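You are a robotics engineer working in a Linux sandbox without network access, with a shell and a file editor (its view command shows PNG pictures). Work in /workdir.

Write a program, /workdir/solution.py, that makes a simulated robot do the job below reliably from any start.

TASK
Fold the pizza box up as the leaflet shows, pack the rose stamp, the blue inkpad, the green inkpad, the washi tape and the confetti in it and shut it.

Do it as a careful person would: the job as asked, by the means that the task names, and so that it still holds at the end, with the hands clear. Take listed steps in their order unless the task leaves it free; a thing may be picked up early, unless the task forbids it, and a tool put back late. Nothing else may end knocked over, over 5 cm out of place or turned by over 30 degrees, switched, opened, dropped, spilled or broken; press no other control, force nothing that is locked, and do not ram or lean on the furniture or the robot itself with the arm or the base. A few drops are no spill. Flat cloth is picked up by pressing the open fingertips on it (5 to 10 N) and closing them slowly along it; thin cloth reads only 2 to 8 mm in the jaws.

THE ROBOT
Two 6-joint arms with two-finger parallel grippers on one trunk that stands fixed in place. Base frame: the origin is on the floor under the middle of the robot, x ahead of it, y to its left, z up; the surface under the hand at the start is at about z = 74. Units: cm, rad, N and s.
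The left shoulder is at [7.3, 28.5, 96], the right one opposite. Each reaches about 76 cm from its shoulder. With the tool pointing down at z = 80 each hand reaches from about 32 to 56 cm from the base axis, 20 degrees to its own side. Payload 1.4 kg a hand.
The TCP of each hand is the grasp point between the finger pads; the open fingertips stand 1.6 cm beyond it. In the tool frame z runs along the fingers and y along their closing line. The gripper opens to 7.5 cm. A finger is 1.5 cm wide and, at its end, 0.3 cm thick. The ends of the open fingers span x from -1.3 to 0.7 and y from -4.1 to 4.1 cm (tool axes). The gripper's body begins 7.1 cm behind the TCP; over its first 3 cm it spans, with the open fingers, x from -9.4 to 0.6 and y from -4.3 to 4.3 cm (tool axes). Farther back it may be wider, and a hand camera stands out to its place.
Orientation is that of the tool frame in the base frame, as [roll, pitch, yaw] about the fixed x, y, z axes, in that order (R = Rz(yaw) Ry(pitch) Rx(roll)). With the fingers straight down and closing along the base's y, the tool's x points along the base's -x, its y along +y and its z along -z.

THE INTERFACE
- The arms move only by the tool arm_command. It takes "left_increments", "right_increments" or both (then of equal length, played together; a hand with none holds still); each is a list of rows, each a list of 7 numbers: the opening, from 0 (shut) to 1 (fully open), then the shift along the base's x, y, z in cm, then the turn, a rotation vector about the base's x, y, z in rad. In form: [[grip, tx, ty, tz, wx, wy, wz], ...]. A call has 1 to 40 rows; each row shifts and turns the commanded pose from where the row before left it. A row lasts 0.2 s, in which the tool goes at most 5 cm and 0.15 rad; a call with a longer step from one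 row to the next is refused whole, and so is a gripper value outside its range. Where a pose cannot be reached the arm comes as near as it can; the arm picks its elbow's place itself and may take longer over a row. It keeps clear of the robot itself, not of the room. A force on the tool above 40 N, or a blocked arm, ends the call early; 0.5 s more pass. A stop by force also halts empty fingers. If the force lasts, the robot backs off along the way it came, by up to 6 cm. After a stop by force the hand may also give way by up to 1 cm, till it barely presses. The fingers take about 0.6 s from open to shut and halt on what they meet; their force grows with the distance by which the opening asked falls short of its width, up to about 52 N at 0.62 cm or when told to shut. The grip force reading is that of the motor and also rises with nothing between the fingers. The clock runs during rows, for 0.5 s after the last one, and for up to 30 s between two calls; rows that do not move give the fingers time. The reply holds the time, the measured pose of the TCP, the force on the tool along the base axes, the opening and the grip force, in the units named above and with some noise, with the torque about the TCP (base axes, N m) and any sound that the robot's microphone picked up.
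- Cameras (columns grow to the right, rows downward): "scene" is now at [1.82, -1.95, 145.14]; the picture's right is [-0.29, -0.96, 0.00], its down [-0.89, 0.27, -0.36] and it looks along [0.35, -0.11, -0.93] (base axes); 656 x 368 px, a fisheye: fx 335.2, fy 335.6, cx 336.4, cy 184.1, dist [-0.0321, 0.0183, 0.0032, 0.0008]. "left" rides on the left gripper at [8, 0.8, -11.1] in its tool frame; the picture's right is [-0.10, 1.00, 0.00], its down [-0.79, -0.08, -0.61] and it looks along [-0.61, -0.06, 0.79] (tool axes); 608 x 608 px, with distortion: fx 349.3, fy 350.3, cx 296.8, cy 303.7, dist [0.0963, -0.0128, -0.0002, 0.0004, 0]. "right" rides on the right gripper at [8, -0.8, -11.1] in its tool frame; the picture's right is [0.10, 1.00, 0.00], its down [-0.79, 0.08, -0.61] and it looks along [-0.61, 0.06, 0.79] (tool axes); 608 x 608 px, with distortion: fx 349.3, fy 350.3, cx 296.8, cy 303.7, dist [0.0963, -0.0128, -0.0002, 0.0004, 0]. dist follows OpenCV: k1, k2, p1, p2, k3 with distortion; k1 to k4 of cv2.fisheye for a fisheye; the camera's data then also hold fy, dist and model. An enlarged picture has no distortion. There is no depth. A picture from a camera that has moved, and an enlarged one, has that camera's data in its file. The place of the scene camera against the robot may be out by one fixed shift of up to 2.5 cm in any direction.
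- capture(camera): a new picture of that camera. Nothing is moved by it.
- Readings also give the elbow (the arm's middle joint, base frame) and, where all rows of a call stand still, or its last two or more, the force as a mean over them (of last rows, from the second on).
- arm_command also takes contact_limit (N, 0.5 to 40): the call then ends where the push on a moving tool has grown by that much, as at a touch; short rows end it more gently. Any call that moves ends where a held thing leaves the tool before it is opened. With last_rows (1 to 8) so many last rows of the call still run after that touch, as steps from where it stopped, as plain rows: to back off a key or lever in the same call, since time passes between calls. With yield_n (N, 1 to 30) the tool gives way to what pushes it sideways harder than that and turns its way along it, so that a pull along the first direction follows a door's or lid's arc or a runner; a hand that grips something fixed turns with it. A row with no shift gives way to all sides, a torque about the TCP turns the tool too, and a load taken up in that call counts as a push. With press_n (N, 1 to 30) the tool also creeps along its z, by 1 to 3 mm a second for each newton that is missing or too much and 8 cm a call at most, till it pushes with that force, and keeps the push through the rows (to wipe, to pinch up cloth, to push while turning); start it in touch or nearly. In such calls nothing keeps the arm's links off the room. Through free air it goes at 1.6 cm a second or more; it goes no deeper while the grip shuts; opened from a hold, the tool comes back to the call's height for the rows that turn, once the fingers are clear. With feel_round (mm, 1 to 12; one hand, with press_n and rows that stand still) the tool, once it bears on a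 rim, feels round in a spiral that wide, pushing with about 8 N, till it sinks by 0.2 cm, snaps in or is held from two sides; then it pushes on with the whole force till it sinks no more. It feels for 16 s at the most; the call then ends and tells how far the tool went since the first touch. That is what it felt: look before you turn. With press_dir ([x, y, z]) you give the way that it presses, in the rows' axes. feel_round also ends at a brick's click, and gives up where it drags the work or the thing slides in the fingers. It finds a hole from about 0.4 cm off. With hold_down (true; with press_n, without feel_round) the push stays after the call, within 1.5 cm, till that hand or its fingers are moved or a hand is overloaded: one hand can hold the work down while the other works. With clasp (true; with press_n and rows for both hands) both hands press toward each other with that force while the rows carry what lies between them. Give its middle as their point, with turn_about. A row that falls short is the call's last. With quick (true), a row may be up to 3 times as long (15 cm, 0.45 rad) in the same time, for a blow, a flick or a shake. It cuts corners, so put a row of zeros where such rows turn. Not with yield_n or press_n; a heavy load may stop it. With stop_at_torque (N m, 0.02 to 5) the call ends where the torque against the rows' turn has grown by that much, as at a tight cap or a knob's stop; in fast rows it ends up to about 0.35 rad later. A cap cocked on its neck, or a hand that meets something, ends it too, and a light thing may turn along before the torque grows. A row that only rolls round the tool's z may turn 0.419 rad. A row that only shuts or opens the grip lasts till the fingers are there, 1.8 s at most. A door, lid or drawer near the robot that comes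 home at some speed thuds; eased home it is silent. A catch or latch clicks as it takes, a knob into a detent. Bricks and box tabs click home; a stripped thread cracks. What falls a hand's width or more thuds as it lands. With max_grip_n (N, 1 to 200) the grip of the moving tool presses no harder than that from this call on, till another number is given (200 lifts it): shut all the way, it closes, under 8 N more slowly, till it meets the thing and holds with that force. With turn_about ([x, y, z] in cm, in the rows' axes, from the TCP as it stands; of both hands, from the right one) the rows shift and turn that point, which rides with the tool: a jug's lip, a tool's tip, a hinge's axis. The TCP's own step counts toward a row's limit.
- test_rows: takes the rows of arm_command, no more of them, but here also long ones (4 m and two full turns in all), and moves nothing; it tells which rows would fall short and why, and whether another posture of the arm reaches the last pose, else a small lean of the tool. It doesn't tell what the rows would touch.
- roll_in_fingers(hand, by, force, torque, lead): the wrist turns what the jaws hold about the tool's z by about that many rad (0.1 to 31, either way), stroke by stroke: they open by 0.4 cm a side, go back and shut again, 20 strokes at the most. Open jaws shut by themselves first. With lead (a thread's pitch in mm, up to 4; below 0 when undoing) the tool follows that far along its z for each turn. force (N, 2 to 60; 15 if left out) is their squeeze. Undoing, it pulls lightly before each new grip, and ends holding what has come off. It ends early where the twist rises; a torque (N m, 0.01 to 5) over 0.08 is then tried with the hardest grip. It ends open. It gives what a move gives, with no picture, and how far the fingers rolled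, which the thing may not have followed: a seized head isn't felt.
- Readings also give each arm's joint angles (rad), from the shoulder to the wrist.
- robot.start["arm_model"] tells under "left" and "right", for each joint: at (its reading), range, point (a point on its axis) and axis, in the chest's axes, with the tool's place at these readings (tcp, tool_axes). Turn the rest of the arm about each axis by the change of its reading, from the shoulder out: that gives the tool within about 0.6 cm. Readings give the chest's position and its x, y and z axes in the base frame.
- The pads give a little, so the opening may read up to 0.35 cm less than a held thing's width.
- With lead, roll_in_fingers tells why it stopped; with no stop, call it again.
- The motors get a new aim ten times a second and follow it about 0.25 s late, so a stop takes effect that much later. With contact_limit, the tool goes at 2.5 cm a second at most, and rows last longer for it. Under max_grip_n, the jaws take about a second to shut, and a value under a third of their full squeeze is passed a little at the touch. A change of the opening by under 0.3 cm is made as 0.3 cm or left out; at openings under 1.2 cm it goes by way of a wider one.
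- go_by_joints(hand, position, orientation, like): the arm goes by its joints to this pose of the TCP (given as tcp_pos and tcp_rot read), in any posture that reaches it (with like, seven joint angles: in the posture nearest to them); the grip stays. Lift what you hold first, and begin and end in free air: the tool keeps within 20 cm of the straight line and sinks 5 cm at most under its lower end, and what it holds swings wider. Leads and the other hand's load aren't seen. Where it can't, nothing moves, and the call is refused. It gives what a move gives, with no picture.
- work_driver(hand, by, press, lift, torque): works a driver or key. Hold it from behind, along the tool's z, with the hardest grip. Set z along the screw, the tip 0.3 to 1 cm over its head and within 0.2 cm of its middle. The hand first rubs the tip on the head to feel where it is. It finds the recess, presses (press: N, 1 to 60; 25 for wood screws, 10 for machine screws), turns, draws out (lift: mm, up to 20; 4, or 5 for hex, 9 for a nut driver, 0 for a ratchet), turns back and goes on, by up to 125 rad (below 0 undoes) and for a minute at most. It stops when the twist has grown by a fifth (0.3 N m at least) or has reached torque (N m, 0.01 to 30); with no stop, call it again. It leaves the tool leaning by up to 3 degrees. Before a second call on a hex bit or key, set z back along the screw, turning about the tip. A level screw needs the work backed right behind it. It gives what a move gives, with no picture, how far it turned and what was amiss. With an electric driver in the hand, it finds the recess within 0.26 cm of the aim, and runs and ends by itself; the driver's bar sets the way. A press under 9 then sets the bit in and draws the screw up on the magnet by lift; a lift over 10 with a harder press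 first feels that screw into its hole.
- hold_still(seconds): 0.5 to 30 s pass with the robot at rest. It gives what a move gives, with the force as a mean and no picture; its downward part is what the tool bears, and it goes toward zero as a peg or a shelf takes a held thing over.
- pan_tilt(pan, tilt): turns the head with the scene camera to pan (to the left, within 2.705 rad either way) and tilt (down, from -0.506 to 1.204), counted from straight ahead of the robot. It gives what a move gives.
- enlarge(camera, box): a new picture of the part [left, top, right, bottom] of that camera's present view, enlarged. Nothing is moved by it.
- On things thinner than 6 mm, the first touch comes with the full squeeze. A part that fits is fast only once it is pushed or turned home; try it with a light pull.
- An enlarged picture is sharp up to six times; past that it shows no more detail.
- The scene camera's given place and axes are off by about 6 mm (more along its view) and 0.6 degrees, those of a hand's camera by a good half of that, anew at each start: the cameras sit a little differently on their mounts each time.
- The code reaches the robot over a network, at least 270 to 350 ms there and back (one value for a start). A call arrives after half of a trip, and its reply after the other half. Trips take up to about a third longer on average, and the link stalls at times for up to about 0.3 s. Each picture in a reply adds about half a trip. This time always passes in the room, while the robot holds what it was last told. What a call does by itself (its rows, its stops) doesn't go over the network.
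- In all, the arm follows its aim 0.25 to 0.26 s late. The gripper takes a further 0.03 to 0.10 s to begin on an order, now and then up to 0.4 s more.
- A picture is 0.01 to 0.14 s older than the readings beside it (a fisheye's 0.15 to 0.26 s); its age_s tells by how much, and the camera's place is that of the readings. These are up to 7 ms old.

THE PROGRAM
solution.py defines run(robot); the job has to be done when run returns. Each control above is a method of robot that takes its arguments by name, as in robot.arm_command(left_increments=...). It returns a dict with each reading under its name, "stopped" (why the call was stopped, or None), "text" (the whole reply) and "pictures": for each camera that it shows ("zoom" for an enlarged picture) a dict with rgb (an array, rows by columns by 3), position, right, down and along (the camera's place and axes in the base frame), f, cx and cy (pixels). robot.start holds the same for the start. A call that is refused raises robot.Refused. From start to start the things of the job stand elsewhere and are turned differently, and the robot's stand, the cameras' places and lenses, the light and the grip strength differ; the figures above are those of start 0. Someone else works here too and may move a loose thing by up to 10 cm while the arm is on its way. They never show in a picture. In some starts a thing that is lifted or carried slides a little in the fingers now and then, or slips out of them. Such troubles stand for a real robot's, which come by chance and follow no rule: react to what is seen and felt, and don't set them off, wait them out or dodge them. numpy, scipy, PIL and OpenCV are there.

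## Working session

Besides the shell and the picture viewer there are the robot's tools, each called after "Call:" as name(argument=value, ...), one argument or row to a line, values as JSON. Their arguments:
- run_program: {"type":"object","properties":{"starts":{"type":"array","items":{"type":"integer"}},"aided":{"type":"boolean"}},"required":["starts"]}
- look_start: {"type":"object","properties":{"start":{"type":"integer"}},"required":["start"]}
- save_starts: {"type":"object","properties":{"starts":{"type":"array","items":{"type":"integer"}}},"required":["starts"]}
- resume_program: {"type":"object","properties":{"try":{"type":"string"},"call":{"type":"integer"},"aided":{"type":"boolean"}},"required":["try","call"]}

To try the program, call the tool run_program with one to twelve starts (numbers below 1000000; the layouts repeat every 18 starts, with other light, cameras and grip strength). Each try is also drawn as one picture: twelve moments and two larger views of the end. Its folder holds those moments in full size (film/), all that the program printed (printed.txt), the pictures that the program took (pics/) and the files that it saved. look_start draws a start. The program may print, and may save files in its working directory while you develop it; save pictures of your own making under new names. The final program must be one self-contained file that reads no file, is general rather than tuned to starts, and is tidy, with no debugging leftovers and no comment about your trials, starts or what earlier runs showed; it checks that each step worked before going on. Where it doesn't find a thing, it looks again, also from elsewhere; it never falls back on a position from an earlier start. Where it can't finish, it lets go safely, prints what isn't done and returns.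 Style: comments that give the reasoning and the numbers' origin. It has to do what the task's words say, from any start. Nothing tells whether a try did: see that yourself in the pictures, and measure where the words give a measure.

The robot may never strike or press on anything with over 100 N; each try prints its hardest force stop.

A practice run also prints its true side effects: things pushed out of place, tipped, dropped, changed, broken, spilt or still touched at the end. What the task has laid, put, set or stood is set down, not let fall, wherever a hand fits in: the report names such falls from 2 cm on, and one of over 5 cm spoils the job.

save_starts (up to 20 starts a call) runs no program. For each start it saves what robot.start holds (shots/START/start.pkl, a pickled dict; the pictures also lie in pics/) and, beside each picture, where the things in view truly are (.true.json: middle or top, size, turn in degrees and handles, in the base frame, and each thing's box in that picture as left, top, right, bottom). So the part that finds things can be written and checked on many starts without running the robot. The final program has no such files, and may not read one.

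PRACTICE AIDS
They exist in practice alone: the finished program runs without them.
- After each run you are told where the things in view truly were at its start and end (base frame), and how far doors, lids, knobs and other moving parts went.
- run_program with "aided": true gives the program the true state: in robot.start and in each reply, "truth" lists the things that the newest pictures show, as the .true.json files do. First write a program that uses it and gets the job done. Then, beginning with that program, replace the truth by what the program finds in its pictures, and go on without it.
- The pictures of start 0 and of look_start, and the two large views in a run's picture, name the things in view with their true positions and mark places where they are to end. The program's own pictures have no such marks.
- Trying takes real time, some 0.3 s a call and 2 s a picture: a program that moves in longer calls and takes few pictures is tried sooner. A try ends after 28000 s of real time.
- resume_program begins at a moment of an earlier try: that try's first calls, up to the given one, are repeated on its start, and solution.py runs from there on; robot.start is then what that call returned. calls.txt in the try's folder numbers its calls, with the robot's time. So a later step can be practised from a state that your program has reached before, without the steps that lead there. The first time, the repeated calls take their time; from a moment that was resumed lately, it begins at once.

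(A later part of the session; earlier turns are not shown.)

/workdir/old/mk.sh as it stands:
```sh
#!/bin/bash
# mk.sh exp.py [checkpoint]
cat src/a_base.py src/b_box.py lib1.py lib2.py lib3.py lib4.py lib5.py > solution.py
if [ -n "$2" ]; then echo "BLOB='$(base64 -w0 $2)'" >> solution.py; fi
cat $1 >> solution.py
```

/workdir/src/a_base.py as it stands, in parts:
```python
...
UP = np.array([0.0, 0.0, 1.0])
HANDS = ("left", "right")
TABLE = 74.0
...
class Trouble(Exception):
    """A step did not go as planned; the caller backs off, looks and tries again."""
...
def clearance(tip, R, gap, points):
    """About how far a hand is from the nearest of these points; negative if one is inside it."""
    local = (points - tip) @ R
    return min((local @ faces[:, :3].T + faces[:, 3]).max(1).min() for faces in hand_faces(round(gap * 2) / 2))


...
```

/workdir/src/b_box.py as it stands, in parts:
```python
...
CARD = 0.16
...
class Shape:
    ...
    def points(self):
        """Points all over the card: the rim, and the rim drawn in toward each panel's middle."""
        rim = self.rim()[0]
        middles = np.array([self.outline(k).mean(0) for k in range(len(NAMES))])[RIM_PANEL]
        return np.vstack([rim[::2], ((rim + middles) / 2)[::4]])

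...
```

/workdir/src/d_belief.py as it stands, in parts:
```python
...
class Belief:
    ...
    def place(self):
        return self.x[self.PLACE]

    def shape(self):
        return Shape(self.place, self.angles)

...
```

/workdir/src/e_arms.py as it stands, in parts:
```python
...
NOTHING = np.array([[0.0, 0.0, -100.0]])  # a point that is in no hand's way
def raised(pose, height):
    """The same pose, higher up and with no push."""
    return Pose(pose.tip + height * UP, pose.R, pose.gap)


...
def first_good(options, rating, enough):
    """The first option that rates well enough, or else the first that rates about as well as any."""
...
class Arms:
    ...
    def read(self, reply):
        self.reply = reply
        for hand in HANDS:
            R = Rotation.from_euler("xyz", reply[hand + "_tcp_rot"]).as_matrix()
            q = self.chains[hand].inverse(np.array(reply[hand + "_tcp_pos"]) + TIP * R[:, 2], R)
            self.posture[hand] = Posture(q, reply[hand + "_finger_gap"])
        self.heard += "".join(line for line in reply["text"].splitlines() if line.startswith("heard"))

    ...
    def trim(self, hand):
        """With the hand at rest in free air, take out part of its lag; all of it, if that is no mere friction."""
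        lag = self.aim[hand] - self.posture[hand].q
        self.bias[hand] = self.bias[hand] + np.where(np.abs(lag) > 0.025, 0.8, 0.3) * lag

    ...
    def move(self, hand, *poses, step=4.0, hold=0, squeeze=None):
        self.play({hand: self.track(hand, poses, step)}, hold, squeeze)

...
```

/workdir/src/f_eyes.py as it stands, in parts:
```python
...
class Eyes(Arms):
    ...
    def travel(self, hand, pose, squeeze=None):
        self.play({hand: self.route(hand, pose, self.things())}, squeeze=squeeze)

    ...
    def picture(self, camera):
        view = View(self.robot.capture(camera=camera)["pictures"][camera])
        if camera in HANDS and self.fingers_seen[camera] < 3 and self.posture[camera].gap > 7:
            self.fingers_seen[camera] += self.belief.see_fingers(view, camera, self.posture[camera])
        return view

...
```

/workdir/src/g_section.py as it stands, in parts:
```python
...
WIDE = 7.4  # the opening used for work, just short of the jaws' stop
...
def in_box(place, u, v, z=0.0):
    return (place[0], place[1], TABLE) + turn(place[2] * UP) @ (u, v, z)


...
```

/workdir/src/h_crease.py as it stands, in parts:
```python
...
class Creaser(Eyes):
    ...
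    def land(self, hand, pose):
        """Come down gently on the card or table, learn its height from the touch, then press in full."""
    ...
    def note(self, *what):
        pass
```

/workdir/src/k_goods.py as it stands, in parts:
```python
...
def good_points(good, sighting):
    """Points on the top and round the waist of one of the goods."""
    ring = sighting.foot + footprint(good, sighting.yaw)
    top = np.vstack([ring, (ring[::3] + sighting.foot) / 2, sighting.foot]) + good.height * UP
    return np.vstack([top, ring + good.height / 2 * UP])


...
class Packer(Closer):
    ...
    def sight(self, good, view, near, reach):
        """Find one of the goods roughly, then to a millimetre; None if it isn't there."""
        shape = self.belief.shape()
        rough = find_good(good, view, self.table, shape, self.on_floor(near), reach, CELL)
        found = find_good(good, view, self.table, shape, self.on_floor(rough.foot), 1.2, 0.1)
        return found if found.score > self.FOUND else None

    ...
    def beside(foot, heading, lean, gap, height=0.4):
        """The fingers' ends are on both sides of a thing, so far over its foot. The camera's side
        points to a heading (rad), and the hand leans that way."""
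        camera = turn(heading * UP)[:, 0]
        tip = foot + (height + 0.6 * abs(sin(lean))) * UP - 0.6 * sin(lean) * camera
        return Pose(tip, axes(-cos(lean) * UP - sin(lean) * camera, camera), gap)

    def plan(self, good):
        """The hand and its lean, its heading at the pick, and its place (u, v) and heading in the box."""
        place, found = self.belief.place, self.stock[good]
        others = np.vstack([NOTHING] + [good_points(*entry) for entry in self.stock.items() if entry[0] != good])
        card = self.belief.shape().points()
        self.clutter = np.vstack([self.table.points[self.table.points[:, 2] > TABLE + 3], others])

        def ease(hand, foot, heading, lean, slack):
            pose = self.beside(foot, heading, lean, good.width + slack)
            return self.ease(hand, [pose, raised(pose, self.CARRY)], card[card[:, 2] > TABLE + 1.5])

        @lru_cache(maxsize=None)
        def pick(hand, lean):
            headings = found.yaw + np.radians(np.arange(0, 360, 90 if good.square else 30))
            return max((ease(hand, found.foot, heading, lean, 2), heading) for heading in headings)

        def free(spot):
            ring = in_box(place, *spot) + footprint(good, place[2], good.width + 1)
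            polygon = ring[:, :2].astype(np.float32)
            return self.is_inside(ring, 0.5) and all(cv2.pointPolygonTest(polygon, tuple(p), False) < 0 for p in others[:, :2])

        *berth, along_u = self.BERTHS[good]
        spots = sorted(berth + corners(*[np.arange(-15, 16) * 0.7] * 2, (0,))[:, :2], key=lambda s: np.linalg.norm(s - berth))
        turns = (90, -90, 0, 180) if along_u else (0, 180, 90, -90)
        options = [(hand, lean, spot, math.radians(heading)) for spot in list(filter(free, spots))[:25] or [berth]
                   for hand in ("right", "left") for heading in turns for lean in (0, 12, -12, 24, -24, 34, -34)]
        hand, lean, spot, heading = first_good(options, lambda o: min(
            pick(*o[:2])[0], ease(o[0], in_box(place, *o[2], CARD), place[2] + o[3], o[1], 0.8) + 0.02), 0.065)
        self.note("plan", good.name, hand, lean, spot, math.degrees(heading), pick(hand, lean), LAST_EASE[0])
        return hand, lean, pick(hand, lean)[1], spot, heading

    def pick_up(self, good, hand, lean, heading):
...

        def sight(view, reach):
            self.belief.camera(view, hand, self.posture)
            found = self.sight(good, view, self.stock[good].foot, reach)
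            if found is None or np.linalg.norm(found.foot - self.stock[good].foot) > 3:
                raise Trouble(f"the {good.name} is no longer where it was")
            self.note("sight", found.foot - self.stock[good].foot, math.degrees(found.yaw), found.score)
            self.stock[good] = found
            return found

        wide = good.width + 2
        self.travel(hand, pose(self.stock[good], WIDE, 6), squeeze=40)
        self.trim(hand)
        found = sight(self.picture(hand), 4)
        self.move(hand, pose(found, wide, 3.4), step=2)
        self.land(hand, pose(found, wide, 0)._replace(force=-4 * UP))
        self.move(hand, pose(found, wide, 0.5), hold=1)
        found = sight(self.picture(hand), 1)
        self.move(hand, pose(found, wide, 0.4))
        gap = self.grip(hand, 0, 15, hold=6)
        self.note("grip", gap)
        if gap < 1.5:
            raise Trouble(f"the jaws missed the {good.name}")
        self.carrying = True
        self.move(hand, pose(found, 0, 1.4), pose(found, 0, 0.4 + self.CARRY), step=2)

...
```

```bash
cd /workdir && python - <<'E'
s=open('src/k_goods.py').read()
a=s.index("        others = np.vstack([NOTHING]"); b=s.index("        @lru_cache")
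s=s[:a]+'''        others = np.vstack([NOTHING] + [good_points(*entry) for entry in self.stock.items() if entry[0] != good])
        card = self.belief.shape().points()
        near = np.vstack([others, card[card[:, 2] > TABLE + 1.5]])
        self.clutter = self.table.points[self.table.points[:, 2] > TABLE + 3]

        def ease(hand, foot, heading, lean, slack):
            pose = self.beside(foot, heading, lean, good.width + slack)
            return min(self.ease(hand, [pose, raised(pose, self.CARRY)]), clearance(*pose[:3], near) / 5)

'''+s[b:]
a=s.index("        turns = (90, -90, 0, 180)"); b=s.index("        self.note(\"plan\"")
s=s[:a]+'''        ways = ((90, -90), (0, 180))[::1 if along_u else -1]
        options = [(hand, lean, spot, math.radians(heading)) for headings in ways for spot in list(filter(free, spots))[:20] or [berth]
                   for lean in (0, -12, 12, -24, 24, -32, 32) for hand in HANDS[::-1] for heading in headings]
        hand, lean, spot, heading = first_good(options, lambda o: min(
            pick(*o[:2])[0] / 2, ease(o[0], in_box(place, *o[2], CARD), place[2] + o[3], o[1], 0.8)), 0.04)
        self.clutter = np.vstack([self.clutter, others])
'''+s[b:]
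a=s.index("        def sight(view, reach):"); b=s.index("        self.move(hand, pose(found, wide, 0.4))")
s=s[:a]+'''        def sight():
            view.p, view.R = camera
            self.belief.camera(view, hand, postures)
            found = self.sight(good, view, self.stock[good].foot, 4)
            if found is None or np.linalg.norm(found.foot - self.stock[good].foot) > 3:
                raise Trouble(f"the {good.name} is no longer where it was")
            self.note("sight", found.foot - self.stock[good].foot, math.degrees(found.yaw), found.score)
            return found

        wide = good.width + 2
        self.travel(hand, pose(self.stock[good], WIDE, 6), squeeze=40)
        self.trim(hand)
        view = self.picture(hand)
        camera, postures = (view.p, view.R), dict(self.posture)
        found = sight()
        self.move(hand, pose(found, wide, 3.4), step=2)
        self.land(hand, pose(found, wide, 0)._replace(force=-4 * UP))
        self.move(hand, pose(found, wide, 0.5))
        found = sight()  # the same picture tells more now that its height is known
'''+s[b:]
s=s.replace("self.move(hand, pose(found, wide, 0.4))","self.move(hand, pose(found, wide, 0.4), hold=1)")
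open('src/k_goods.py','w').write(s)
E
python t13.py "[40,15,-.03]"; python t13.py "[41,20,-.03]" | head -9
```

```text
0 r32 h-90 0.28/0.14 | r24[0 -1.4] h180 0.72/0.16 | r24[4.2 0] h180 0.73/0.07 | r32[3.5 0.7] h180 0.53/0.06 | l32[0 2.1] h180 0.37/-0.02 3.2
1 r32 h-90 0.37/0.18 | r24[0 -1.4] h180 0.73/0.16 | r24[4.2 0] h180 0.37/0.07 | r32[3.5 0.7] h180 0.53/0.06 | r0[-9.8 -4.2] h0 0.43/-0.08 3.0
2 r32 h-90 0.28/0.14 | r24[0 -1.4] h180 0.47/0.16 | r24[4.2 0] h180 0.73/0.07 | r32[3.5 0.7] h180 0.53/0.06 | l32[0 2.1] h180 0.53/-0.02 2.9
3 r32 h-90 0.37/0.18 | l24 h180 0.22/0.10 | r12 h180 0.68/0.09 | r24 h-90 0.70/0.11 | r-24[-0.7 -0.7] h0 0.44/-0.05 2.1
4 l0 h90 0.15/0.07 | l24 h180 0.47/0.10 | r12 h180 0.73/0.09 | l-12 h-90 0.25/0.11 | l12 h180 0.62/0.09 1.1
5 l24 h90 0.36/0.18 | r24[0 -1.4] h180 0.49/0.16 | r24[4.2 0] h180 0.73/0.07 | r32[3.5 0.7] h180 0.53/0.06 | l32[0 2.1] h180 0.53/-0.02 2.8
6 l24 h90 0.10/0.05 | l12 h180 0.29/0.13 | r12 h180 0.81/0.09 | r24 h-90 0.73/0.11 | r-24[-0.7 -0.7] h0 0.44/-0.05 2.2
7 r32 h-90 0.28/0.14 | r24[0 -1.4] h180 0.23/0.12 | r24[4.2 0] h180 0.73/0.07 | r32[3.5 0.7] h180 0.53/0.06 | l32[0 2.1] h180 0.53/-0.02 2.9
8 r32 h-90 0.28/0.14 | r24[0 -1.4] h180 0.73/0.16 | r24[4.2 0] h180 0.73/0.07 | l12[3.5 0.7] h180 0.34/0.11 | l32[0 2.1] h180 0.53/-0.02 3.1
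9 l24 h90 0.37/0.19 | l0 h180 0.25/0.11 | r12 h180 0.44/0.09 | r24 h-90 0.73/0.11 | l32 h180 0.36/0.14 1.3
10 l12 h90 0.31/0.15 | l0 h180 0.43/0.11 | l0 h180 0.37/0.09 | l0 h-90 0.48/0.13 | l12 h180 0.12/0.06 1.1
11 r32 h-90 0.37/0.19 | r24[0 -1.4] h180 0.30/0.15 | r24[4.2 0] h180 0.38/0.07 | r32[3.5 0.7] h180 0.53/0.06 | r0[-9.8 -4.2] h0 0.70/-0.08 3.1
12 r32 h-90 0.28/0.14 | r24[0 -1.4] h180 0.73/0.16 | r24[4.2 0] h180 0.51/0.07 | l24[3.5 0.7] h180 0.31/0.10 | l32[0 2.1] h180 0.53/-0.02 3.3
13 r32 h-90 0.38/0.19 | l12 h180 0.16/0.08 | r12 h180 0.36/0.09 | r24 h-90 0.73/0.11 | r-24[-0.7 -0.7] h0 0.44/-0.05 2.2
14 l0 h90 0.14/0.07 | l24 h180 0.44/0.10 | r12 h180 0.82/0.09 | l0 h-90 0.12/0.06 | l12 h180 0.60/0.09 1.1
15 l0 h90 0.21/0.10 | l0 h180 0.37/0.11 | l0 h180 0.37/0.09 | l0 h-90 0.16/0.08 | l32 h180 0.53/0.14 1.1
16 r32 h-90 0.28/0.14 | r24[0 -1.4] h180 0.47/0.16 | r24[4.2 0] h180 0.73/0.07 | r32[3.5 0.7] h180 0.53/0.06 | l32[0 2.1] h180 0.53/-0.02 2.9
17 l0 h90 0.10/0.05 | l0 h180 0.43/0.11 | l-12 h180 0.08/0.04 | l-12 h-90 0.19/0.10 | l24 h180 0.36/0.18 1.1
0 l32 h90 0.04/0.02 | r32[0.7 -4.9] h180 0.53/0.04 | r32[5.6 0] h-90 0.44/0.10 | l32[4.2 2.8] h90 -0.45/-0.22 | l32[-9.8 1.4] h180 0.37/0.01 5.3
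1 l-32[0 -0.7] h-90 -0.31/-0.17 | r32[0 -4.9] h180 0.53/0.03 | l24[0 4.9] h180 0.39/0.08 | r32 h-90 0.53/0.10 | l-32[-0.7 0] h90 -0.31/-0.15 4.6
2 l-24 h90 -0.13/-0.09 | r32[0.7 -4.9] h180 0.44/0.04 | r32[5.6 0] h-90 0.44/0.10 | l32[4.2 2.8] h90 -0.31/-0.16 | l24[-9.8 1.4] h180 0.29/0.04 5.1
3 l32 h90 -0.36/-0.18 | l24 h180 0.22/0.10 | l24 h180 0.47/0.07 | r32 h-90 0.53/0.10 | l-32[-0.7 0] h90 0.04/-0.11 3.4
4 l0 h90 0.15/0.07 | l24 h180 0.47/0.10 | r32 h180 0.44/0.03 | l-12 h-90 0.25/0.11 | l12 h180 0.62/0.09 1.3
5 l24 h90 0.36/0.18 | r32[0.7 -4.9] h180 0.53/0.04 | r32[5.6 0] h-90 0.44/0.10 | l32[4.2 2.8] h180 0.26/0.13 | l0[-9.8 1.4] h180 0.03/0.01 3.7
6 l24 h90 0.10/0.05 | l12 h180 0.29/0.13 | r32 h180 0.44/0.03 | r32 h-90 0.53/0.10 | l32 h180 -0.36/-0.18 2.3
7 l32 h90 -0.27/-0.14 | r32[0.7 -4.9] h180 0.53/0.04 | r32[5.6 0] h-90 0.44/0.10 | l32[4.2 2.8] h90 -0.31/-0.15 | l24[-9.8 1.4] h180 0.34/0.04 4.9
8 l32 h90 0.28/0.13 | r32[0.7 -4.9] h180 0.53/0.04 | l24[0 4.9] h180 0.10/0.05 | l0[0.7 0] h-90 0.24/0.12 | l12 h180 0.55/0.09 2.5
```

```bash
cd /workdir && ls && wc -l src/*.py && cat mk.sh && cat src/a_base.py src/b_box.py
```

```text
ck0.pkl
dev0.py
devlib.py
fake.py
lib.py
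mk.sh
mont.py
old
pics
runs
shots
solution.py
src
start0
t1.py
t10.py
t11.py
t12.py
t13.py
t2.py
t3.py
t4.py
t5.py
t6.py
t7.py
t8.py
t9.py
w
x1.py
x2.py
x3.py
x4.py
   179 src/a_base.py
   122 src/b_box.py
   270 src/c_vision.py
   209 src/d_belief.py
   229 src/e_arms.py
   114 src/f_eyes.py
    72 src/g_section.py
   267 src/h_crease.py
   262 src/i_tray.py
   118 src/j_lid.py
   266 src/k_goods.py
  2108 total
#!/bin/bash
# mk.sh [dev files...]
cat src/*.py > solution.py
if [ -n "$1" ]; then cat devlib.py "$@" >> solution.py; fi
import math
import re
from collections import namedtuple
from functools import lru_cache

import cv2
import numpy as np
from scipy import ndimage
from scipy.spatial import ConvexHull, cKDTree
from scipy.spatial.transform import Rotation

UP = np.array([0.0, 0.0, 1.0])
HANDS = ("left", "right")
TABLE = 74.0
TRAY_FLOOR, TRAY_RIM, GOODS_TOP = 0.4, 1.2, 2.4  # heights over the table
OPEN = 7.5  # the jaws' full opening
TIP = 1.6  # from the TCP to the fingers' ends


class Trouble(Exception):
    """A step did not go as planned; the caller backs off, looks and tries again."""


class Lost(Trouble):
    """The box is not where it was believed to be."""


class GiveUp(Exception):
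    """A step has used up its tries."""


# ---------------------------------------------------------------- geometry

def unit(v):
    v = np.asarray(v, float)
    return v / np.maximum(np.linalg.norm(v, axis=-1, keepdims=True), 1e-12)


def cross(a, b):
    return np.array([a[1] * b[2] - a[2] * b[1], a[2] * b[0] - a[0] * b[2], a[0] * b[1] - a[1] * b[0]])


def dots(a, b):
    return (a * b).sum(-1)


def sin(degrees):
    return math.sin(math.radians(degrees))


def cos(degrees):
    return math.cos(math.radians(degrees))


def turn(vector):
    """Rotation matrix of a rotation vector."""
    return cv2.Rodrigues(np.asarray(vector, float))[0]


def turn_of(matrix):
    """Rotation vector of a rotation matrix."""
    return Rotation.from_matrix(matrix).as_rotvec()


def angle_about(axis, a, b):
    """The angle (rad) about an axis that takes direction a to direction b."""
    return math.atan2(axis @ cross(a, b), a @ b - (axis @ a) * (axis @ b))


def axes(z, x):
    """Tool axes with the fingers along z and the camera side as near to x as can be."""
    z = unit(z)
    x = unit(np.asarray(x, float) - z * np.dot(x, z))
    return np.column_stack([x, cross(z, x), z])


def corners(xs, ys, zs):
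    return np.array([(x, y, z) for x in xs for y in ys for z in zs], float)


def hand_parts(gap):
    """Convex parts of a hand in tool axes, from the fingers' ends: two fingers, housing, wrist, camera.

    The sizes are those of the robot's description; the fingers' taper (2.6 cm thick and 7.5 cm
    deep at their root, straight on the camera's side) is as the hand cameras show it."""
    parts = [np.vstack([corners((-0.7, 0.5), (s * gap / 2, s * (gap / 2 + 0.3)), (0,)),
                        corners((-6.8, 0.7), (s * gap / 2, s * (gap / 2 + 2.6)), (-7.9,))]) for s in (-1, 1)]
    half = max(4.6, gap / 2 + 2.6)
    return parts + [corners((-9.4, 1.0), (-half, half), (-7.9, -12.0)), corners((-8.0, -0.5), (-3.5, 3.5), (-12.0, -23.0)),
                    corners((1.0, 10.5), (-2.2, 2.2), (-11.5, -15.5))]


@lru_cache(maxsize=None)
def hand_faces(gap):
    return [ConvexHull(part).equations for part in hand_parts(gap)]


def clearance(tip, R, gap, points):
    """About how far a hand is from the nearest of these points; negative if one is inside it."""
    local = (points - tip) @ R
    return min((local @ faces[:, :3].T + faces[:, 3]).max(1).min() for faces in hand_faces(round(gap * 2) / 2))


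def hand_points(tip, R, gap):
    """Points on a hand's parts: their corners and the thirds between them."""
    return tip + np.vstack([((2 * part[:, None] + part) / 3).reshape(-1, 3) for part in hand_parts(gap)]) @ R.T


class Chain:
    """Kinematics of one arm, from robot.start["arm_model"], for the point between the fingers' ends."""

    # Link masses (kg) of a light arm of this size; they only shape the sag that Belief learns.
    MASS = np.array([0.15, 1.24, 0.85, 0.46, 0.35, 0.55])

    def __init__(self, start, hand):
        model = start["arm_model"][hand]
        used = [i for i, (low, high) in enumerate(model["range"]) if high > low]
        chest, chest_axes = np.array(start["chest position"], float), np.array(start["chest axes"], float)
        self.at = np.array(model["at"])[used]
        self.low, self.high = np.array(model["range"])[used].T
        self.points = np.array(model["point"])[used] @ chest_axes + chest
        self.dirs = unit(np.array(model["axis"])[used] @ chest_axes)
        u, _, vt = np.linalg.svd((np.array(model["tool_axes"]) @ chest_axes).T)
        self.tool = u @ vt
        self.tip = np.array(model["tcp"]) @ chest_axes + chest + TIP * self.tool[:, 2]
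        p, a = self.points, self.dirs
        self.wrist = p[5] + a[5] * ((p[4] - p[5]) @ a[5])  # where the last two axes meet
        self.upper, self.fore = p[2] - p[1], p[3] - p[2]
        self.bend = angle_about(a[2], self.upper, self.fore)
        self.handed = np.sign(a[4] @ cross(a[3], a[5]))
        self.low[2] = self.at[2] - self.bend + 0.15  # short of the stretched elbow, which is singular

    def forward(self, q):
        """The tip, the tool axes, and each joint's point and axis at the joint angles q."""
        R, t = np.eye(3), np.zeros(3)
        points, dirs = np.empty((6, 3)), np.empty((6, 3))
        for i in range(6):
            points[i], dirs[i] = R @ self.points[i] + t, R @ self.dirs[i]
            step = turn(dirs[i] * (q[i] - self.at[i]))
            R, t = step @ R, step @ (t - points[i]) + points[i]
        return R @ self.tip + t, R @ self.tool, points, dirs

    def inverse(self, tip, R):
        """Joint angles (elbow up) for a pose; they lie beyond the ranges where it can't be reached.

        The wrist lies in the plane of the three pitch joints, which fixes the first joint; the
        tool's axis then fixes the wrist's joints, and the law of cosines the elbow."""
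        p, a = self.points, self.dirs
        change = R @ self.tool.T
        wrist = tip + change @ (self.wrist - self.tip)
        swing = angle_about(a[0], self.wrist - p[0], wrist - p[0])
        back = turn(-swing * a[0])
        wrist, change = p[0] + back @ (wrist - p[0]), back @ change
        roll_axis = change @ a[5]
        pitch = angle_about(a[3], a[4], self.handed * cross(a[3], roll_axis))
        pitched = turn(pitch * a[3])
        yaw = angle_about(a[4], a[5], pitched.T @ roll_axis)
        x = self.tool[:, 0]
        roll = angle_about(a[5], x, turn(-yaw * a[4]) @ pitched.T @ change @ x)
        span = wrist + pitched @ (p[3] - self.wrist) - p[1]
        upper, fore = self.upper @ self.upper, self.fore @ self.fore
        cosine = (span @ span - upper - fore) / (2 * math.sqrt(upper * fore))
        elbow = (math.acos(max(cosine, -1)) if cosine < 1 else 1 - cosine) - self.bend
        shoulder = angle_about(a[1], self.upper + turn(elbow * a[2]) @ self.fore, span)
        q = self.at + [swing, shoulder, elbow, pitch - shoulder - elbow, yaw, roll]
        middle = (self.low + self.high) / 2
        return middle + (q - middle + math.pi) % (2 * math.pi) - math.pi

    def room(self, q):
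        """How far (rad) the nearest joint is from the end of its range; negative beyond it."""
        return float(np.minimum(q - self.low, self.high - q).min())

    def weight(self, q):
        """The torque (N m) of the arm's own weight on each joint."""
        _, R, p, a = self.forward(q)
        middles = np.vstack([p[0], (p[1:5] + p[2:6]) / 2, p[5] + 3 * R[:, 2]])
        return np.array([a[i] @ cross(self.MASS[i:] @ (middles[i:] - p[i]), -0.0981 * UP) for i in range(6)])


# ---------------------------------------------------------------- the blank

# The blank, in its own frame: u across (right side at +u), v from the front wall toward the lid,
# origin under the middle of the bottom. Each panel: parent, a point on its crease, the crease's
# axis (a positive angle folds it up and in) and its outline as it lies flat.
CARD = 0.16
RIM_STEP = 0.5  # between the points by which an outline is compared with a picture


def _both(half):
    return half + [(-u, v) for u, v in reversed(half)]


def _panels():
    panels = {
        "bottom": (None, None, None, _both([(8.13, -7.06), (8.13, 7.06)])),
        "front": ("bottom", (0, -7.06), (-1, 0), _both([(8.2, -12.3), (8.2, -7.06)])),
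        "top": ("front", (0, -12.23), (-1, 0), _both([(7.9, -12.81), (7.9, -12.23)])),
        "inner": ("top", (0, -12.81), (-1, 0), _both(
            [(2.7, -17.9), (2.95, -18.17), (6.05, -18.17), (6.3, -17.9), (7.6, -17.9), (7.88, -12.81)])),
        "back": ("bottom", (0, 7.06), (1, 0), _both([(8.15, 7.06), (8.15, 12.3)])),
        "lid": ("back", (0, 12.2), (1, 0), _both([(7.78, 12.2), (7.78, 25.5)])),
        "flap": ("lid", (0, 25.4), (1, 0), _both([(7.3, 25.4), (6.1, 29.95)])),
    }
    for s, name in ((-1, "L"), (1, "R")):
        def mirrored(points):
            return [(s * u, v) for u, v in points][::s]
        panels["side" + name] = ("bottom", (s * 8.13, 0), (0, -s), mirrored(
            [(8.13, -6.88), (13.3, -6.88), (13.3, 6.88), (8.13, 6.88)]))
        ear = [(8.4, 6.78), (13.15, 6.78), (13.15, 10.75), (12.15, 12.75), (8.4, 12.75)]
        panels["earB" + name] = ("side" + name, (0, 6.78), (1, 0), mirrored(ear))
        panels["earF" + name] = ("side" + name, (0, -6.78), (-1, 0), mirrored([(u, -v) for u, v in ear[::-1]]))
        panels["wing" + name] = ("lid", (s * 7.66, 0), (0, -s), mirrored(
            [(7.66, 12.85), (8.55, 13.0), (9.45, 13.55), (10.35, 14.5), (11.25, 15.85), (12.15, 17.6),
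             (12.15, 23.3), (7.66, 25.0)]))
    return panels


PANELS = _panels()
NAMES = list(PANELS)
INDEX = {name: k for k, name in enumerate(NAMES)}
OUTLINES = [np.array(PANELS[name][3], np.float32) for name in NAMES]


def _carried():
    """CARRIED[k, j]: panel k turns with the crease of panel j."""
    carried = np.zeros((len(NAMES), len(NAMES)))
    for k, name in enumerate(NAMES[1:], 1):
        carried[k] = carried[INDEX[PANELS[name][0]]]
        carried[k, k] = 1
    return carried


def _sides(outline):
    """Each side of an anticlockwise outline: its start, its run and its outward direction."""
    run = np.roll(outline, -1, 0) - outline
    return outline, run, unit(run[:, ::-1] * (1, -1))


def _rim():
    """Points along all outlines: panel, place, outward direction, and whether the edge is a cut one."""
    rim = []
    for k, name in enumerate(NAMES):
        kin = [OUTLINES[INDEX[n]] for n in NAMES if PANELS[n][0] == name or n == PANELS[name][0]]
        for start, run, out in zip(*_sides(OUTLINES[k])):
            count = int(np.linalg.norm(run) / RIM_STEP)
            for point in start + run * (np.arange(count)[:, None] + 0.5) / max(count, 1):
                cut = all(cv2.pointPolygonTest(o, tuple(point + 0.1 * out), False) < 0 for o in kin)
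                rim.append((k, [*point, CARD / 2], [*out, 0.0], cut))
    return [np.array(column) for column in zip(*rim)]


CARRIED = _carried()
HULLS = [_sides(cv2.convexHull(outline)[:, 0]) for outline in OUTLINES]
RIM_PANEL, RIM_POINT, RIM_OUT, RIM_CUT = _rim()
PIVOTS = np.array([[*(PANELS[name][1] or (0, 0)), CARD / 2] for name in NAMES])
CREASES = np.array([[*(PANELS[name][2] or (0, 0)), 0.0] for name in NAMES])


class Shape:
    """The blank at a place (x, y, yaw in rad) with its creases at given angles (degrees, as NAMES).

    R[k] and t[k] take the flat points of panel k to the base frame."""

    def __init__(self, place, angles):
        self.R, self.t = np.empty((len(NAMES), 3, 3)), np.empty((len(NAMES), 3))
        self.R[0], self.t[0] = turn(place[2] * UP), (place[0], place[1], TABLE)
        for k, name in enumerate(NAMES[1:], 1):
            parent = INDEX[PANELS[name][0]]
            fold = turn(math.radians(angles[k]) * CREASES[k])
            self.R[k] = self.R[parent] @ fold
            self.t[k] = self.R[parent] @ (PIVOTS[k] - fold @ PIVOTS[k]) + self.t[parent]

    def outline(self, k):
        return np.c_[OUTLINES[k], np.full(len(OUTLINES[k]), CARD / 2)] @ self.R[k].T + self.t[k]

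    def rim(self):
        """The rim's points, with their outward directions and their panels' normals."""
        R = self.R[RIM_PANEL]
        return (np.einsum("nij,nj->ni", R, RIM_POINT) + self.t[RIM_PANEL],
                np.einsum("nij,nj->ni", R, RIM_OUT), R[:, :, 2])

    def points(self):
        """Points all over the card: the rim, and the rim drawn in toward each panel's middle."""
        rim = self.rim()[0]
        middles = np.array([self.outline(k).mean(0) for k in range(len(NAMES))])[RIM_PANEL]
        return np.vstack([rim[::2], ((rim + middles) / 2)[::4]])

    def hits(self, eye, points):
        """For each line of sight and panel, how far behind the point it meets that panel (inf: nowhere)."""
        rays = points - eye
        length = np.linalg.norm(rays, axis=1)
        behind = np.full((len(points), len(NAMES)), np.inf)
        for k, (start, _, out) in enumerate(HULLS):
            origin, local = (eye - self.t[k]) @ self.R[k], rays @ self.R[k]
            share = (CARD / 2 - origin[2]) / np.where(np.abs(local[:, 2]) < 1e-6, 1e-6, local[:, 2])
            spot = origin[:2] + share[:, None] * local[:, :2]
            inside = (share > 0) & (spot @ out.T <= dots(start, out)).all(1)
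            behind[inside, k] = ((share - 1) * length)[inside]
        return behind
```

```bash
cd /workdir && cat src/e_arms.py src/f_eyes.py
```

```text
# ---------------------------------------------------------------- moving the arms

# Where the middle of the fingers' ends is to be, with the force (N) and moment (N cm) to give there.
Pose = namedtuple("Pose", "tip R gap force moment", defaults=(np.zeros(3), np.zeros(3)))
Posture = namedtuple("Posture", "q gap")

# The robot's own platform ends 16 cm ahead, 12 to 15 cm over the table; the arms stand on it.
BODY = np.vstack([corners((8, 12, 16), np.arange(-42, 43, 2), (86, 89)),
                  corners((6, 11), (-35, -30, -25, 25, 30, 35), (92, 96, 100))])
NOTHING = np.array([[0.0, 0.0, -100.0]])  # a point that is in no hand's way


def raised(pose, height):
    """The same pose, higher up and with no push."""
    return Pose(pose.tip + height * UP, pose.R, pose.gap)


def other(hand):
    return HANDS[1 - HANDS.index(hand)]


LAST_EASE = [0]


def first_good(options, rating, enough):
    """The first option that rates well enough, or else the first that rates about as well as any."""
    tried = []
    for option in options:
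        tried.append((rating(option), option))
        if tried[-1][0] > enough:
            break
    best = max(rate for rate, _ in tried)
    LAST_EASE[0], option = next(pair for pair in tried if pair[0] >= best - 0.025)
    return option


class Arms:
    """Moves the hands to true poses. The joints are springs, so a push is asked for by aiming past it."""

    STIFFNESS = np.array([80.0, 80.0, 80.0, 10.0, 10.0, 10.0])  # N m a rad, from pressing on the table
    FRICTION = np.array([2.3, 6.0, 3.5, 4.0, 4.0, 4.5]) * 1e-3  # rad that each joint trails its aim

    def __init__(self, robot):
        self.robot = robot
        self.chains = {hand: Chain(robot.start, hand) for hand in HANDS}
        self.belief = Belief(self.chains)
        self.clutter = np.empty((0, 3))  # points on the leaflet, the tray and all else on the table
        self.heard = ""
        self.carrying = False
        self.posture = {}
        self.read(robot.start)
        self.gap = {hand: min(OPEN, self.posture[hand].gap) for hand in HANDS}
        self.bias = {hand: np.zeros(6) for hand in HANDS}
        self.aim, self.sent, self.slip = {}, {}, {}
        self.start_over()

    def read(self, reply):
        self.reply = reply
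        for hand in HANDS:
            R = Rotation.from_euler("xyz", reply[hand + "_tcp_rot"]).as_matrix()
            q = self.chains[hand].inverse(np.array(reply[hand + "_tcp_pos"]) + TIP * R[:, 2], R)
            self.posture[hand] = Posture(q, reply[hand + "_finger_gap"])
        self.heard += "".join(line for line in reply["text"].splitlines() if line.startswith("heard"))

    def start_over(self):
        """At the start and after a stop, the commanded pose is the measured one."""
        for hand in HANDS:
            self.aim[hand] = self.sent[hand] = self.posture[hand].q
            self.slip[hand] = np.zeros(6)

    def pose(self, hand):
        tip, R, _, _ = self.belief.arm(hand, self.posture[hand].q)
        return Pose(tip, R, self.gap[hand])

    def trim(self, hand):
        """With the hand at rest in free air, take out part of its lag; all of it, if that is no mere friction."""
        lag = self.aim[hand] - self.posture[hand].q
        self.bias[hand] = self.bias[hand] + np.where(np.abs(lag) > 0.025, 0.8, 0.3) * lag

    def joints(self, hand, pose):
        """The joint angles to aim at for a true pose and push."""
        chain = self.chains[hand]
        true = chain.inverse(pose.tip, pose.R)
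        q = true - self.belief.joint_error(hand, true - self.belief.joint_error(hand, true))
        _, _, points, dirs = chain.forward(true)
        torque = (np.cross(dirs, pose.tip - points) @ pose.force + dirs @ pose.moment) / 100
        return q + torque * (1 / self.STIFFNESS + Belief.SAG)

    def ease(self, hand, poses, avoid=NOTHING):
        """How comfortably the hand takes all these poses: the least room (rad) in a joint's range,
        with 10 cm of space round the hand counting as one rad."""
        least = np.inf
        for pose in poses:
            near = self.clutter[np.abs(self.clutter - pose.tip).max(1) < 20]
            bulk = pose.tip + np.vstack(hand_parts(pose.gap)[2:]) @ pose.R.T
            space = min(clearance(*pose[:3], BODY) - 1, clearance(*pose[:3], np.vstack([near, avoid])),
                        bulk[:, 2].min() - TABLE)
            least = min(least, self.chains[hand].room(self.joints(hand, pose)), space / 10)
            if least < -0.3:
                break
        return least

    def choose(self, hand, options, poses_for, avoid=NOTHING, enough=0.1):
        """The first option whose poses the hand takes with ease."""
        return first_good(options, lambda option: self.ease(hand, poses_for(option), avoid), enough)

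    def between(self, hand, q0, q1, step):
        """Postures from q0 to q1 that keep a row to this many cm and under the 0.15 rad allowed."""
        count = 1
        while True:
            qs = q0 + (q1 - q0) * np.linspace(0, 1, count + 1)[:, None]
            poses = [self.chains[hand].forward(q)[:2] for q in qs]
            worst = max(max(np.linalg.norm(b[0] - a[0]) / step, np.linalg.norm(turn_of(b[1] @ a[1].T)) / 0.125)
                        for a, b in zip(poses, poses[1:]))
            if worst <= 1:
                return qs[1:]
            count = max(count + 1, int(count * worst))

    def track(self, hand, poses, step, start=None):
        """Postures, one a row, through these poses. A pose a little out of reach is come near to."""
        chain = self.chains[hand]
        track = [start or Posture(self.aim[hand], self.gap[hand])]
        for pose in poses:
            q = self.joints(hand, pose)
            if chain.room(q) < -0.15:
                raise Trouble(f"the {hand} hand can't reach {np.round(pose.tip, 1)}")
            qs = self.between(hand, track[-1].q, np.clip(q, chain.low + 0.03, chain.high - 0.03), step)
            track += map(Posture, qs, np.linspace(track[-1].gap, pose.gap, len(qs) + 1)[1:])
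        return track[1:]

    def row(self, hand, posture):
        """The row that takes a hand on to a posture. Each joint is aimed ahead by its friction."""
        chain = self.chains[hand]
        self.slip[hand] = np.clip(self.slip[hand] + (posture.q - self.aim[hand]) / 0.005, -1, 1)
        q = np.clip(posture.q + self.slip[hand] * self.FRICTION + self.bias[hand], chain.low + 0.01, chain.high - 0.01)
        tip0, R0, _, _ = chain.forward(self.sent[hand])
        while True:
            tip, R, _, _ = chain.forward(q)
            shift, spin = tip - tip0 - TIP * (R[:, 2] - R0[:, 2]), turn_of(R @ R0.T)
            if np.linalg.norm(shift) < 4.95 and np.linalg.norm(spin) < 0.149:
                break
            q = q + 0.1 * (self.sent[hand] - q)  # too long after a new trim or a stop; the next row catches up
        self.aim[hand], self.sent[hand], self.gap[hand] = posture.q, q, posture.gap
        return [float(x) for x in (np.clip(posture.gap / OPEN, 0, 1), *shift, *spin)]

    def play(self, tracks, hold=0, squeeze=None):
        """Run one track a hand, then stand for some rows.

        Card that slides along both pads makes the robot stop as if it had lost a load. Unless
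        a hand does carry something, both go on from there."""
        count, done = max(map(len, tracks.values())) + hold, 0
        options = {} if squeeze is None else {"max_grip_n": squeeze}
        while done < count:
            batch = range(done, min(done + 40, count))
            rows = {hand + "_increments": [self.row(hand, track[min(i, len(track) - 1)]) for i in batch]
                    for hand, track in tracks.items()}
            try:
                self.read(self.robot.arm_command(**rows, **options))
                stop = self.reply["stopped"] or ("out of reach" if "out of reach" in self.reply["text"] else "")
            except self.robot.Refused as refusal:
                stop = str(refusal)
            done = batch.stop
            if stop:
                tracks = {hand: tracks.get(hand, [Posture(self.aim[hand], self.gap[hand])]) for hand in HANDS}
                self.start_over()
                slid = re.search(r"row (\d+).*held thing left", stop)
                if self.carrying or not slid:
                    raise Trouble(stop)
                done, count = batch.start + int(slid[1]) - 1, count + 1

    def move(self, hand, *poses, step=4.0, hold=0, squeeze=None):
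        self.play({hand: self.track(hand, poses, step)}, hold, squeeze)

    def grip(self, hand, gap, squeeze, hold=4):
        """Work the jaws alone; they take about a second under a set squeeze."""
        self.play({hand: [Posture(self.aim[hand], gap)]}, hold, squeeze)
        return self.posture[hand].gap

    def route(self, hand, goal, things):
        """A track to a pose that keeps clear of these points, the table, the body and the other hand.

        It is the straight one in the joints if that will do, else one that rises or draws back
        first and comes down or in at the end. Nearness at either end can't be helped."""
        here = self.pose(hand)
        partner = self.pose(other(hand))
        points = np.vstack([things, BODY, hand_points(*partner[:3])])

        def space(tip, R, gap):
            return min(clearance(tip, R, gap, points), hand_points(tip, R, gap)[:, 2].min() - TABLE)

        def ways(pose):
            return [[]] + [[Pose(pose.tip + length * way, pose.R, pose.gap)] for length in (4, 8, 13)
                           for way in (UP, -pose.R[:, 2])]

        ends = [(pose.tip, space(*pose[:3])) for pose in (here, goal)]
        vias = [a + b for a in ways(here) for b in ways(goal)]
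        vias.sort(key=lambda via: sum(np.linalg.norm(b.tip - a.tip) for a, b in zip([here] + via, via + [goal])))
        home = self.lookout(hand, here.gap)
        vias += [a + [home] + b for a in ways(here)[3:] for b in ways(goal)[3:]]
        best = -np.inf, None
        for via in vias:
            if via and self.ease(hand, via) < 0:
                continue
            track = self.track(hand, via + [goal], 4.2)
            margin = np.inf
            for q, gap in track:
                tip, R, _, _ = self.belief.arm(hand, q)
                wanted = min(2.0, *(near - 0.3 + 0.15 * np.linalg.norm(tip - end) for end, near in ends))
                margin = min(margin, space(tip, R, gap) - wanted)
                if margin < best[0]:
                    break
            best = max(best, (margin, track), key=lambda pair: pair[0])
            if margin >= 0:
                break
        return best[1]

    @staticmethod
    def lookout(hand, gap):
        """A pose high up in front of the arm, from which everything else can be reached."""
        s = 1 if hand == "left" else -1
        return Pose(np.array([34.0, 26.0 * s, 99.0]), axes((0.35, 0, -1), (-1, 0, 0)), gap)

    @staticmethod
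    def parking(hand):
        """A pose out to the side, where the arm hides nothing of the work from the head's camera."""
        s = 1 if hand == "left" else -1
        return Pose(np.array([24.0, 50.0 * s, 98.0]), axes((0.15, 0.15 * s, -1), (-0.7, -0.7 * s, 0)), OPEN)


# ---------------------------------------------------------------- looking

class Eyes(Arms):
    """Takes pictures and keeps the belief in step with them."""

    HEAD_POSES = ((0.15, 1.1), (0.4, 1.05), (-0.15, 1.15))  # pan and tilt; the first shows the whole work

    def __init__(self, robot):
        super().__init__(robot)
        self.fingers_seen = dict.fromkeys(HANDS, 0)
        self.table = None
        self.head = None  # the head's camera, as a view of the whole table

    def things(self):
        return np.vstack([self.belief.shape().points(), self.clutter])

    def travel(self, hand, pose, squeeze=None):
        self.play({hand: self.route(hand, pose, self.things())}, squeeze=squeeze)

    def park(self, *hands):
        self.play({hand: self.route(hand, self.parking(hand), self.things()) for hand in hands}, squeeze=40)

    def picture(self, camera):
        view = View(self.robot.capture(camera=camera)["pictures"][camera])
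        if camera in HANDS and self.fingers_seen[camera] < 3 and self.posture[camera].gap > 7:
            self.fingers_seen[camera] += self.belief.see_fingers(view, camera, self.posture[camera])
        return view

    def close_up(self, points):
        """An enlarged picture of these points from the head's camera."""
        pixels = self.head.project(points)
        low, high = np.maximum(pixels.min(0) - 15, 0), np.minimum(pixels.max(0) + 15, self.head.size - 1)
        if (high - low).min() < 20:
            raise Trouble("that lies outside the head camera's view")
        return View(self.robot.enlarge(camera="scene", box=[int(x) for x in (*low, *high)])["pictures"]["zoom"])

    def overview(self):
        """The whole table from the head."""
        self.head = self.picture("scene")
        self.belief.camera(self.head, "scene", self.posture)
        return self.head

    def see_from_head(self, share=0.55):
        return self.belief.see(self.close_up(self.belief.shape().points()), "scene", self.posture, share)

    def find_box(self, swing=50):
        """Search the whole table for the box, turned by up to so many degrees from what is believed."""
        belief = self.belief
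        yaws = belief.place[2] + np.radians(np.arange(-swing, swing + 1, 5))
        before = belief.x.copy(), belief.P.copy()
        belief.put_box(search_box(self.overview(), belief.angles, yaws))
        if self.see_from_head():
            belief.x[2] = (belief.x[2] + math.pi) % (2 * math.pi) - math.pi
            return True
        belief.x, belief.P = before
        return False

    def survey(self, swing=50):
        """With the arms out of the way, find the box and map what else is on the table."""
        self.park(*HANDS)
        for pan, tilt in self.HEAD_POSES:
            self.read(self.robot.pan_tilt(pan=pan, tilt=tilt))
            self.read(self.robot.hold_still(seconds=0.5))
            if self.find_box(swing):
                self.table = Table(self.overview(), self.belief.shape())
                self.clutter = self.table.points
                return
            self.belief.relax(np.maximum(2 * self.belief.doubt, 3), folded=-90)
            swing = 180
        raise GiveUp("the box can't be found")

    def inspect(self):
        """Take the arms away and look at the whole box, whose creases creep and whose place may have changed."""
        self.park(*HANDS)
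        self.belief.relax(5)
        if not self.see_from_head(0.7):
            self.survey()

    def see(self, hand):
        """Fit the box to a picture from a hand at rest; if it isn't where it was, search near there."""
        view = self.picture(hand)
        p, R = view.p, view.R
        for doubt in (2, 6):
            self.belief.relax(doubt)
            if self.belief.see(view, hand, self.posture):
                return True
            view.p, view.R = p, R
            self.belief.loosen(2, 6)
        return False

    def look(self, hand):
        self.trim(hand)
        if not self.see(hand):
            raise Lost(f"the {hand} hand doesn't see the box where it should be")

    def look_round(self, hand, roll):
        """Hold a hand over the box with its camera turned so many degrees from the arm's side."""
        middle = np.array([*self.belief.place[:2], TABLE])
        outward = unit((middle - self.chains[hand].points[0]) * (1, 1, 0))
        camera = turn(math.radians(roll) * UP) @ -outward

        def pose(back, lean):
            return Pose(middle - back * outward + 3 * camera + 12 * UP, axes(sin(lean) * outward - cos(lean) * UP, camera), OPEN)

        options = [(back, lean) for back in (0, 5, 10, 15) for lean in (0, 20, 35)]
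        self.travel(hand, pose(*self.choose(hand, options, lambda o: [pose(*o)], self.belief.shape().points(), 0.2)))

    def get_bearings(self):
        """Each hand looks at the blank from a few sides, which shows most of its arm's errors."""
        for hand, rolls in (("left", (0, 70, -70)), ("right", (0, 50, -50))):
            for roll in rolls:
                self.look_round(hand, roll)
                self.look(hand)
            self.park(hand)
```

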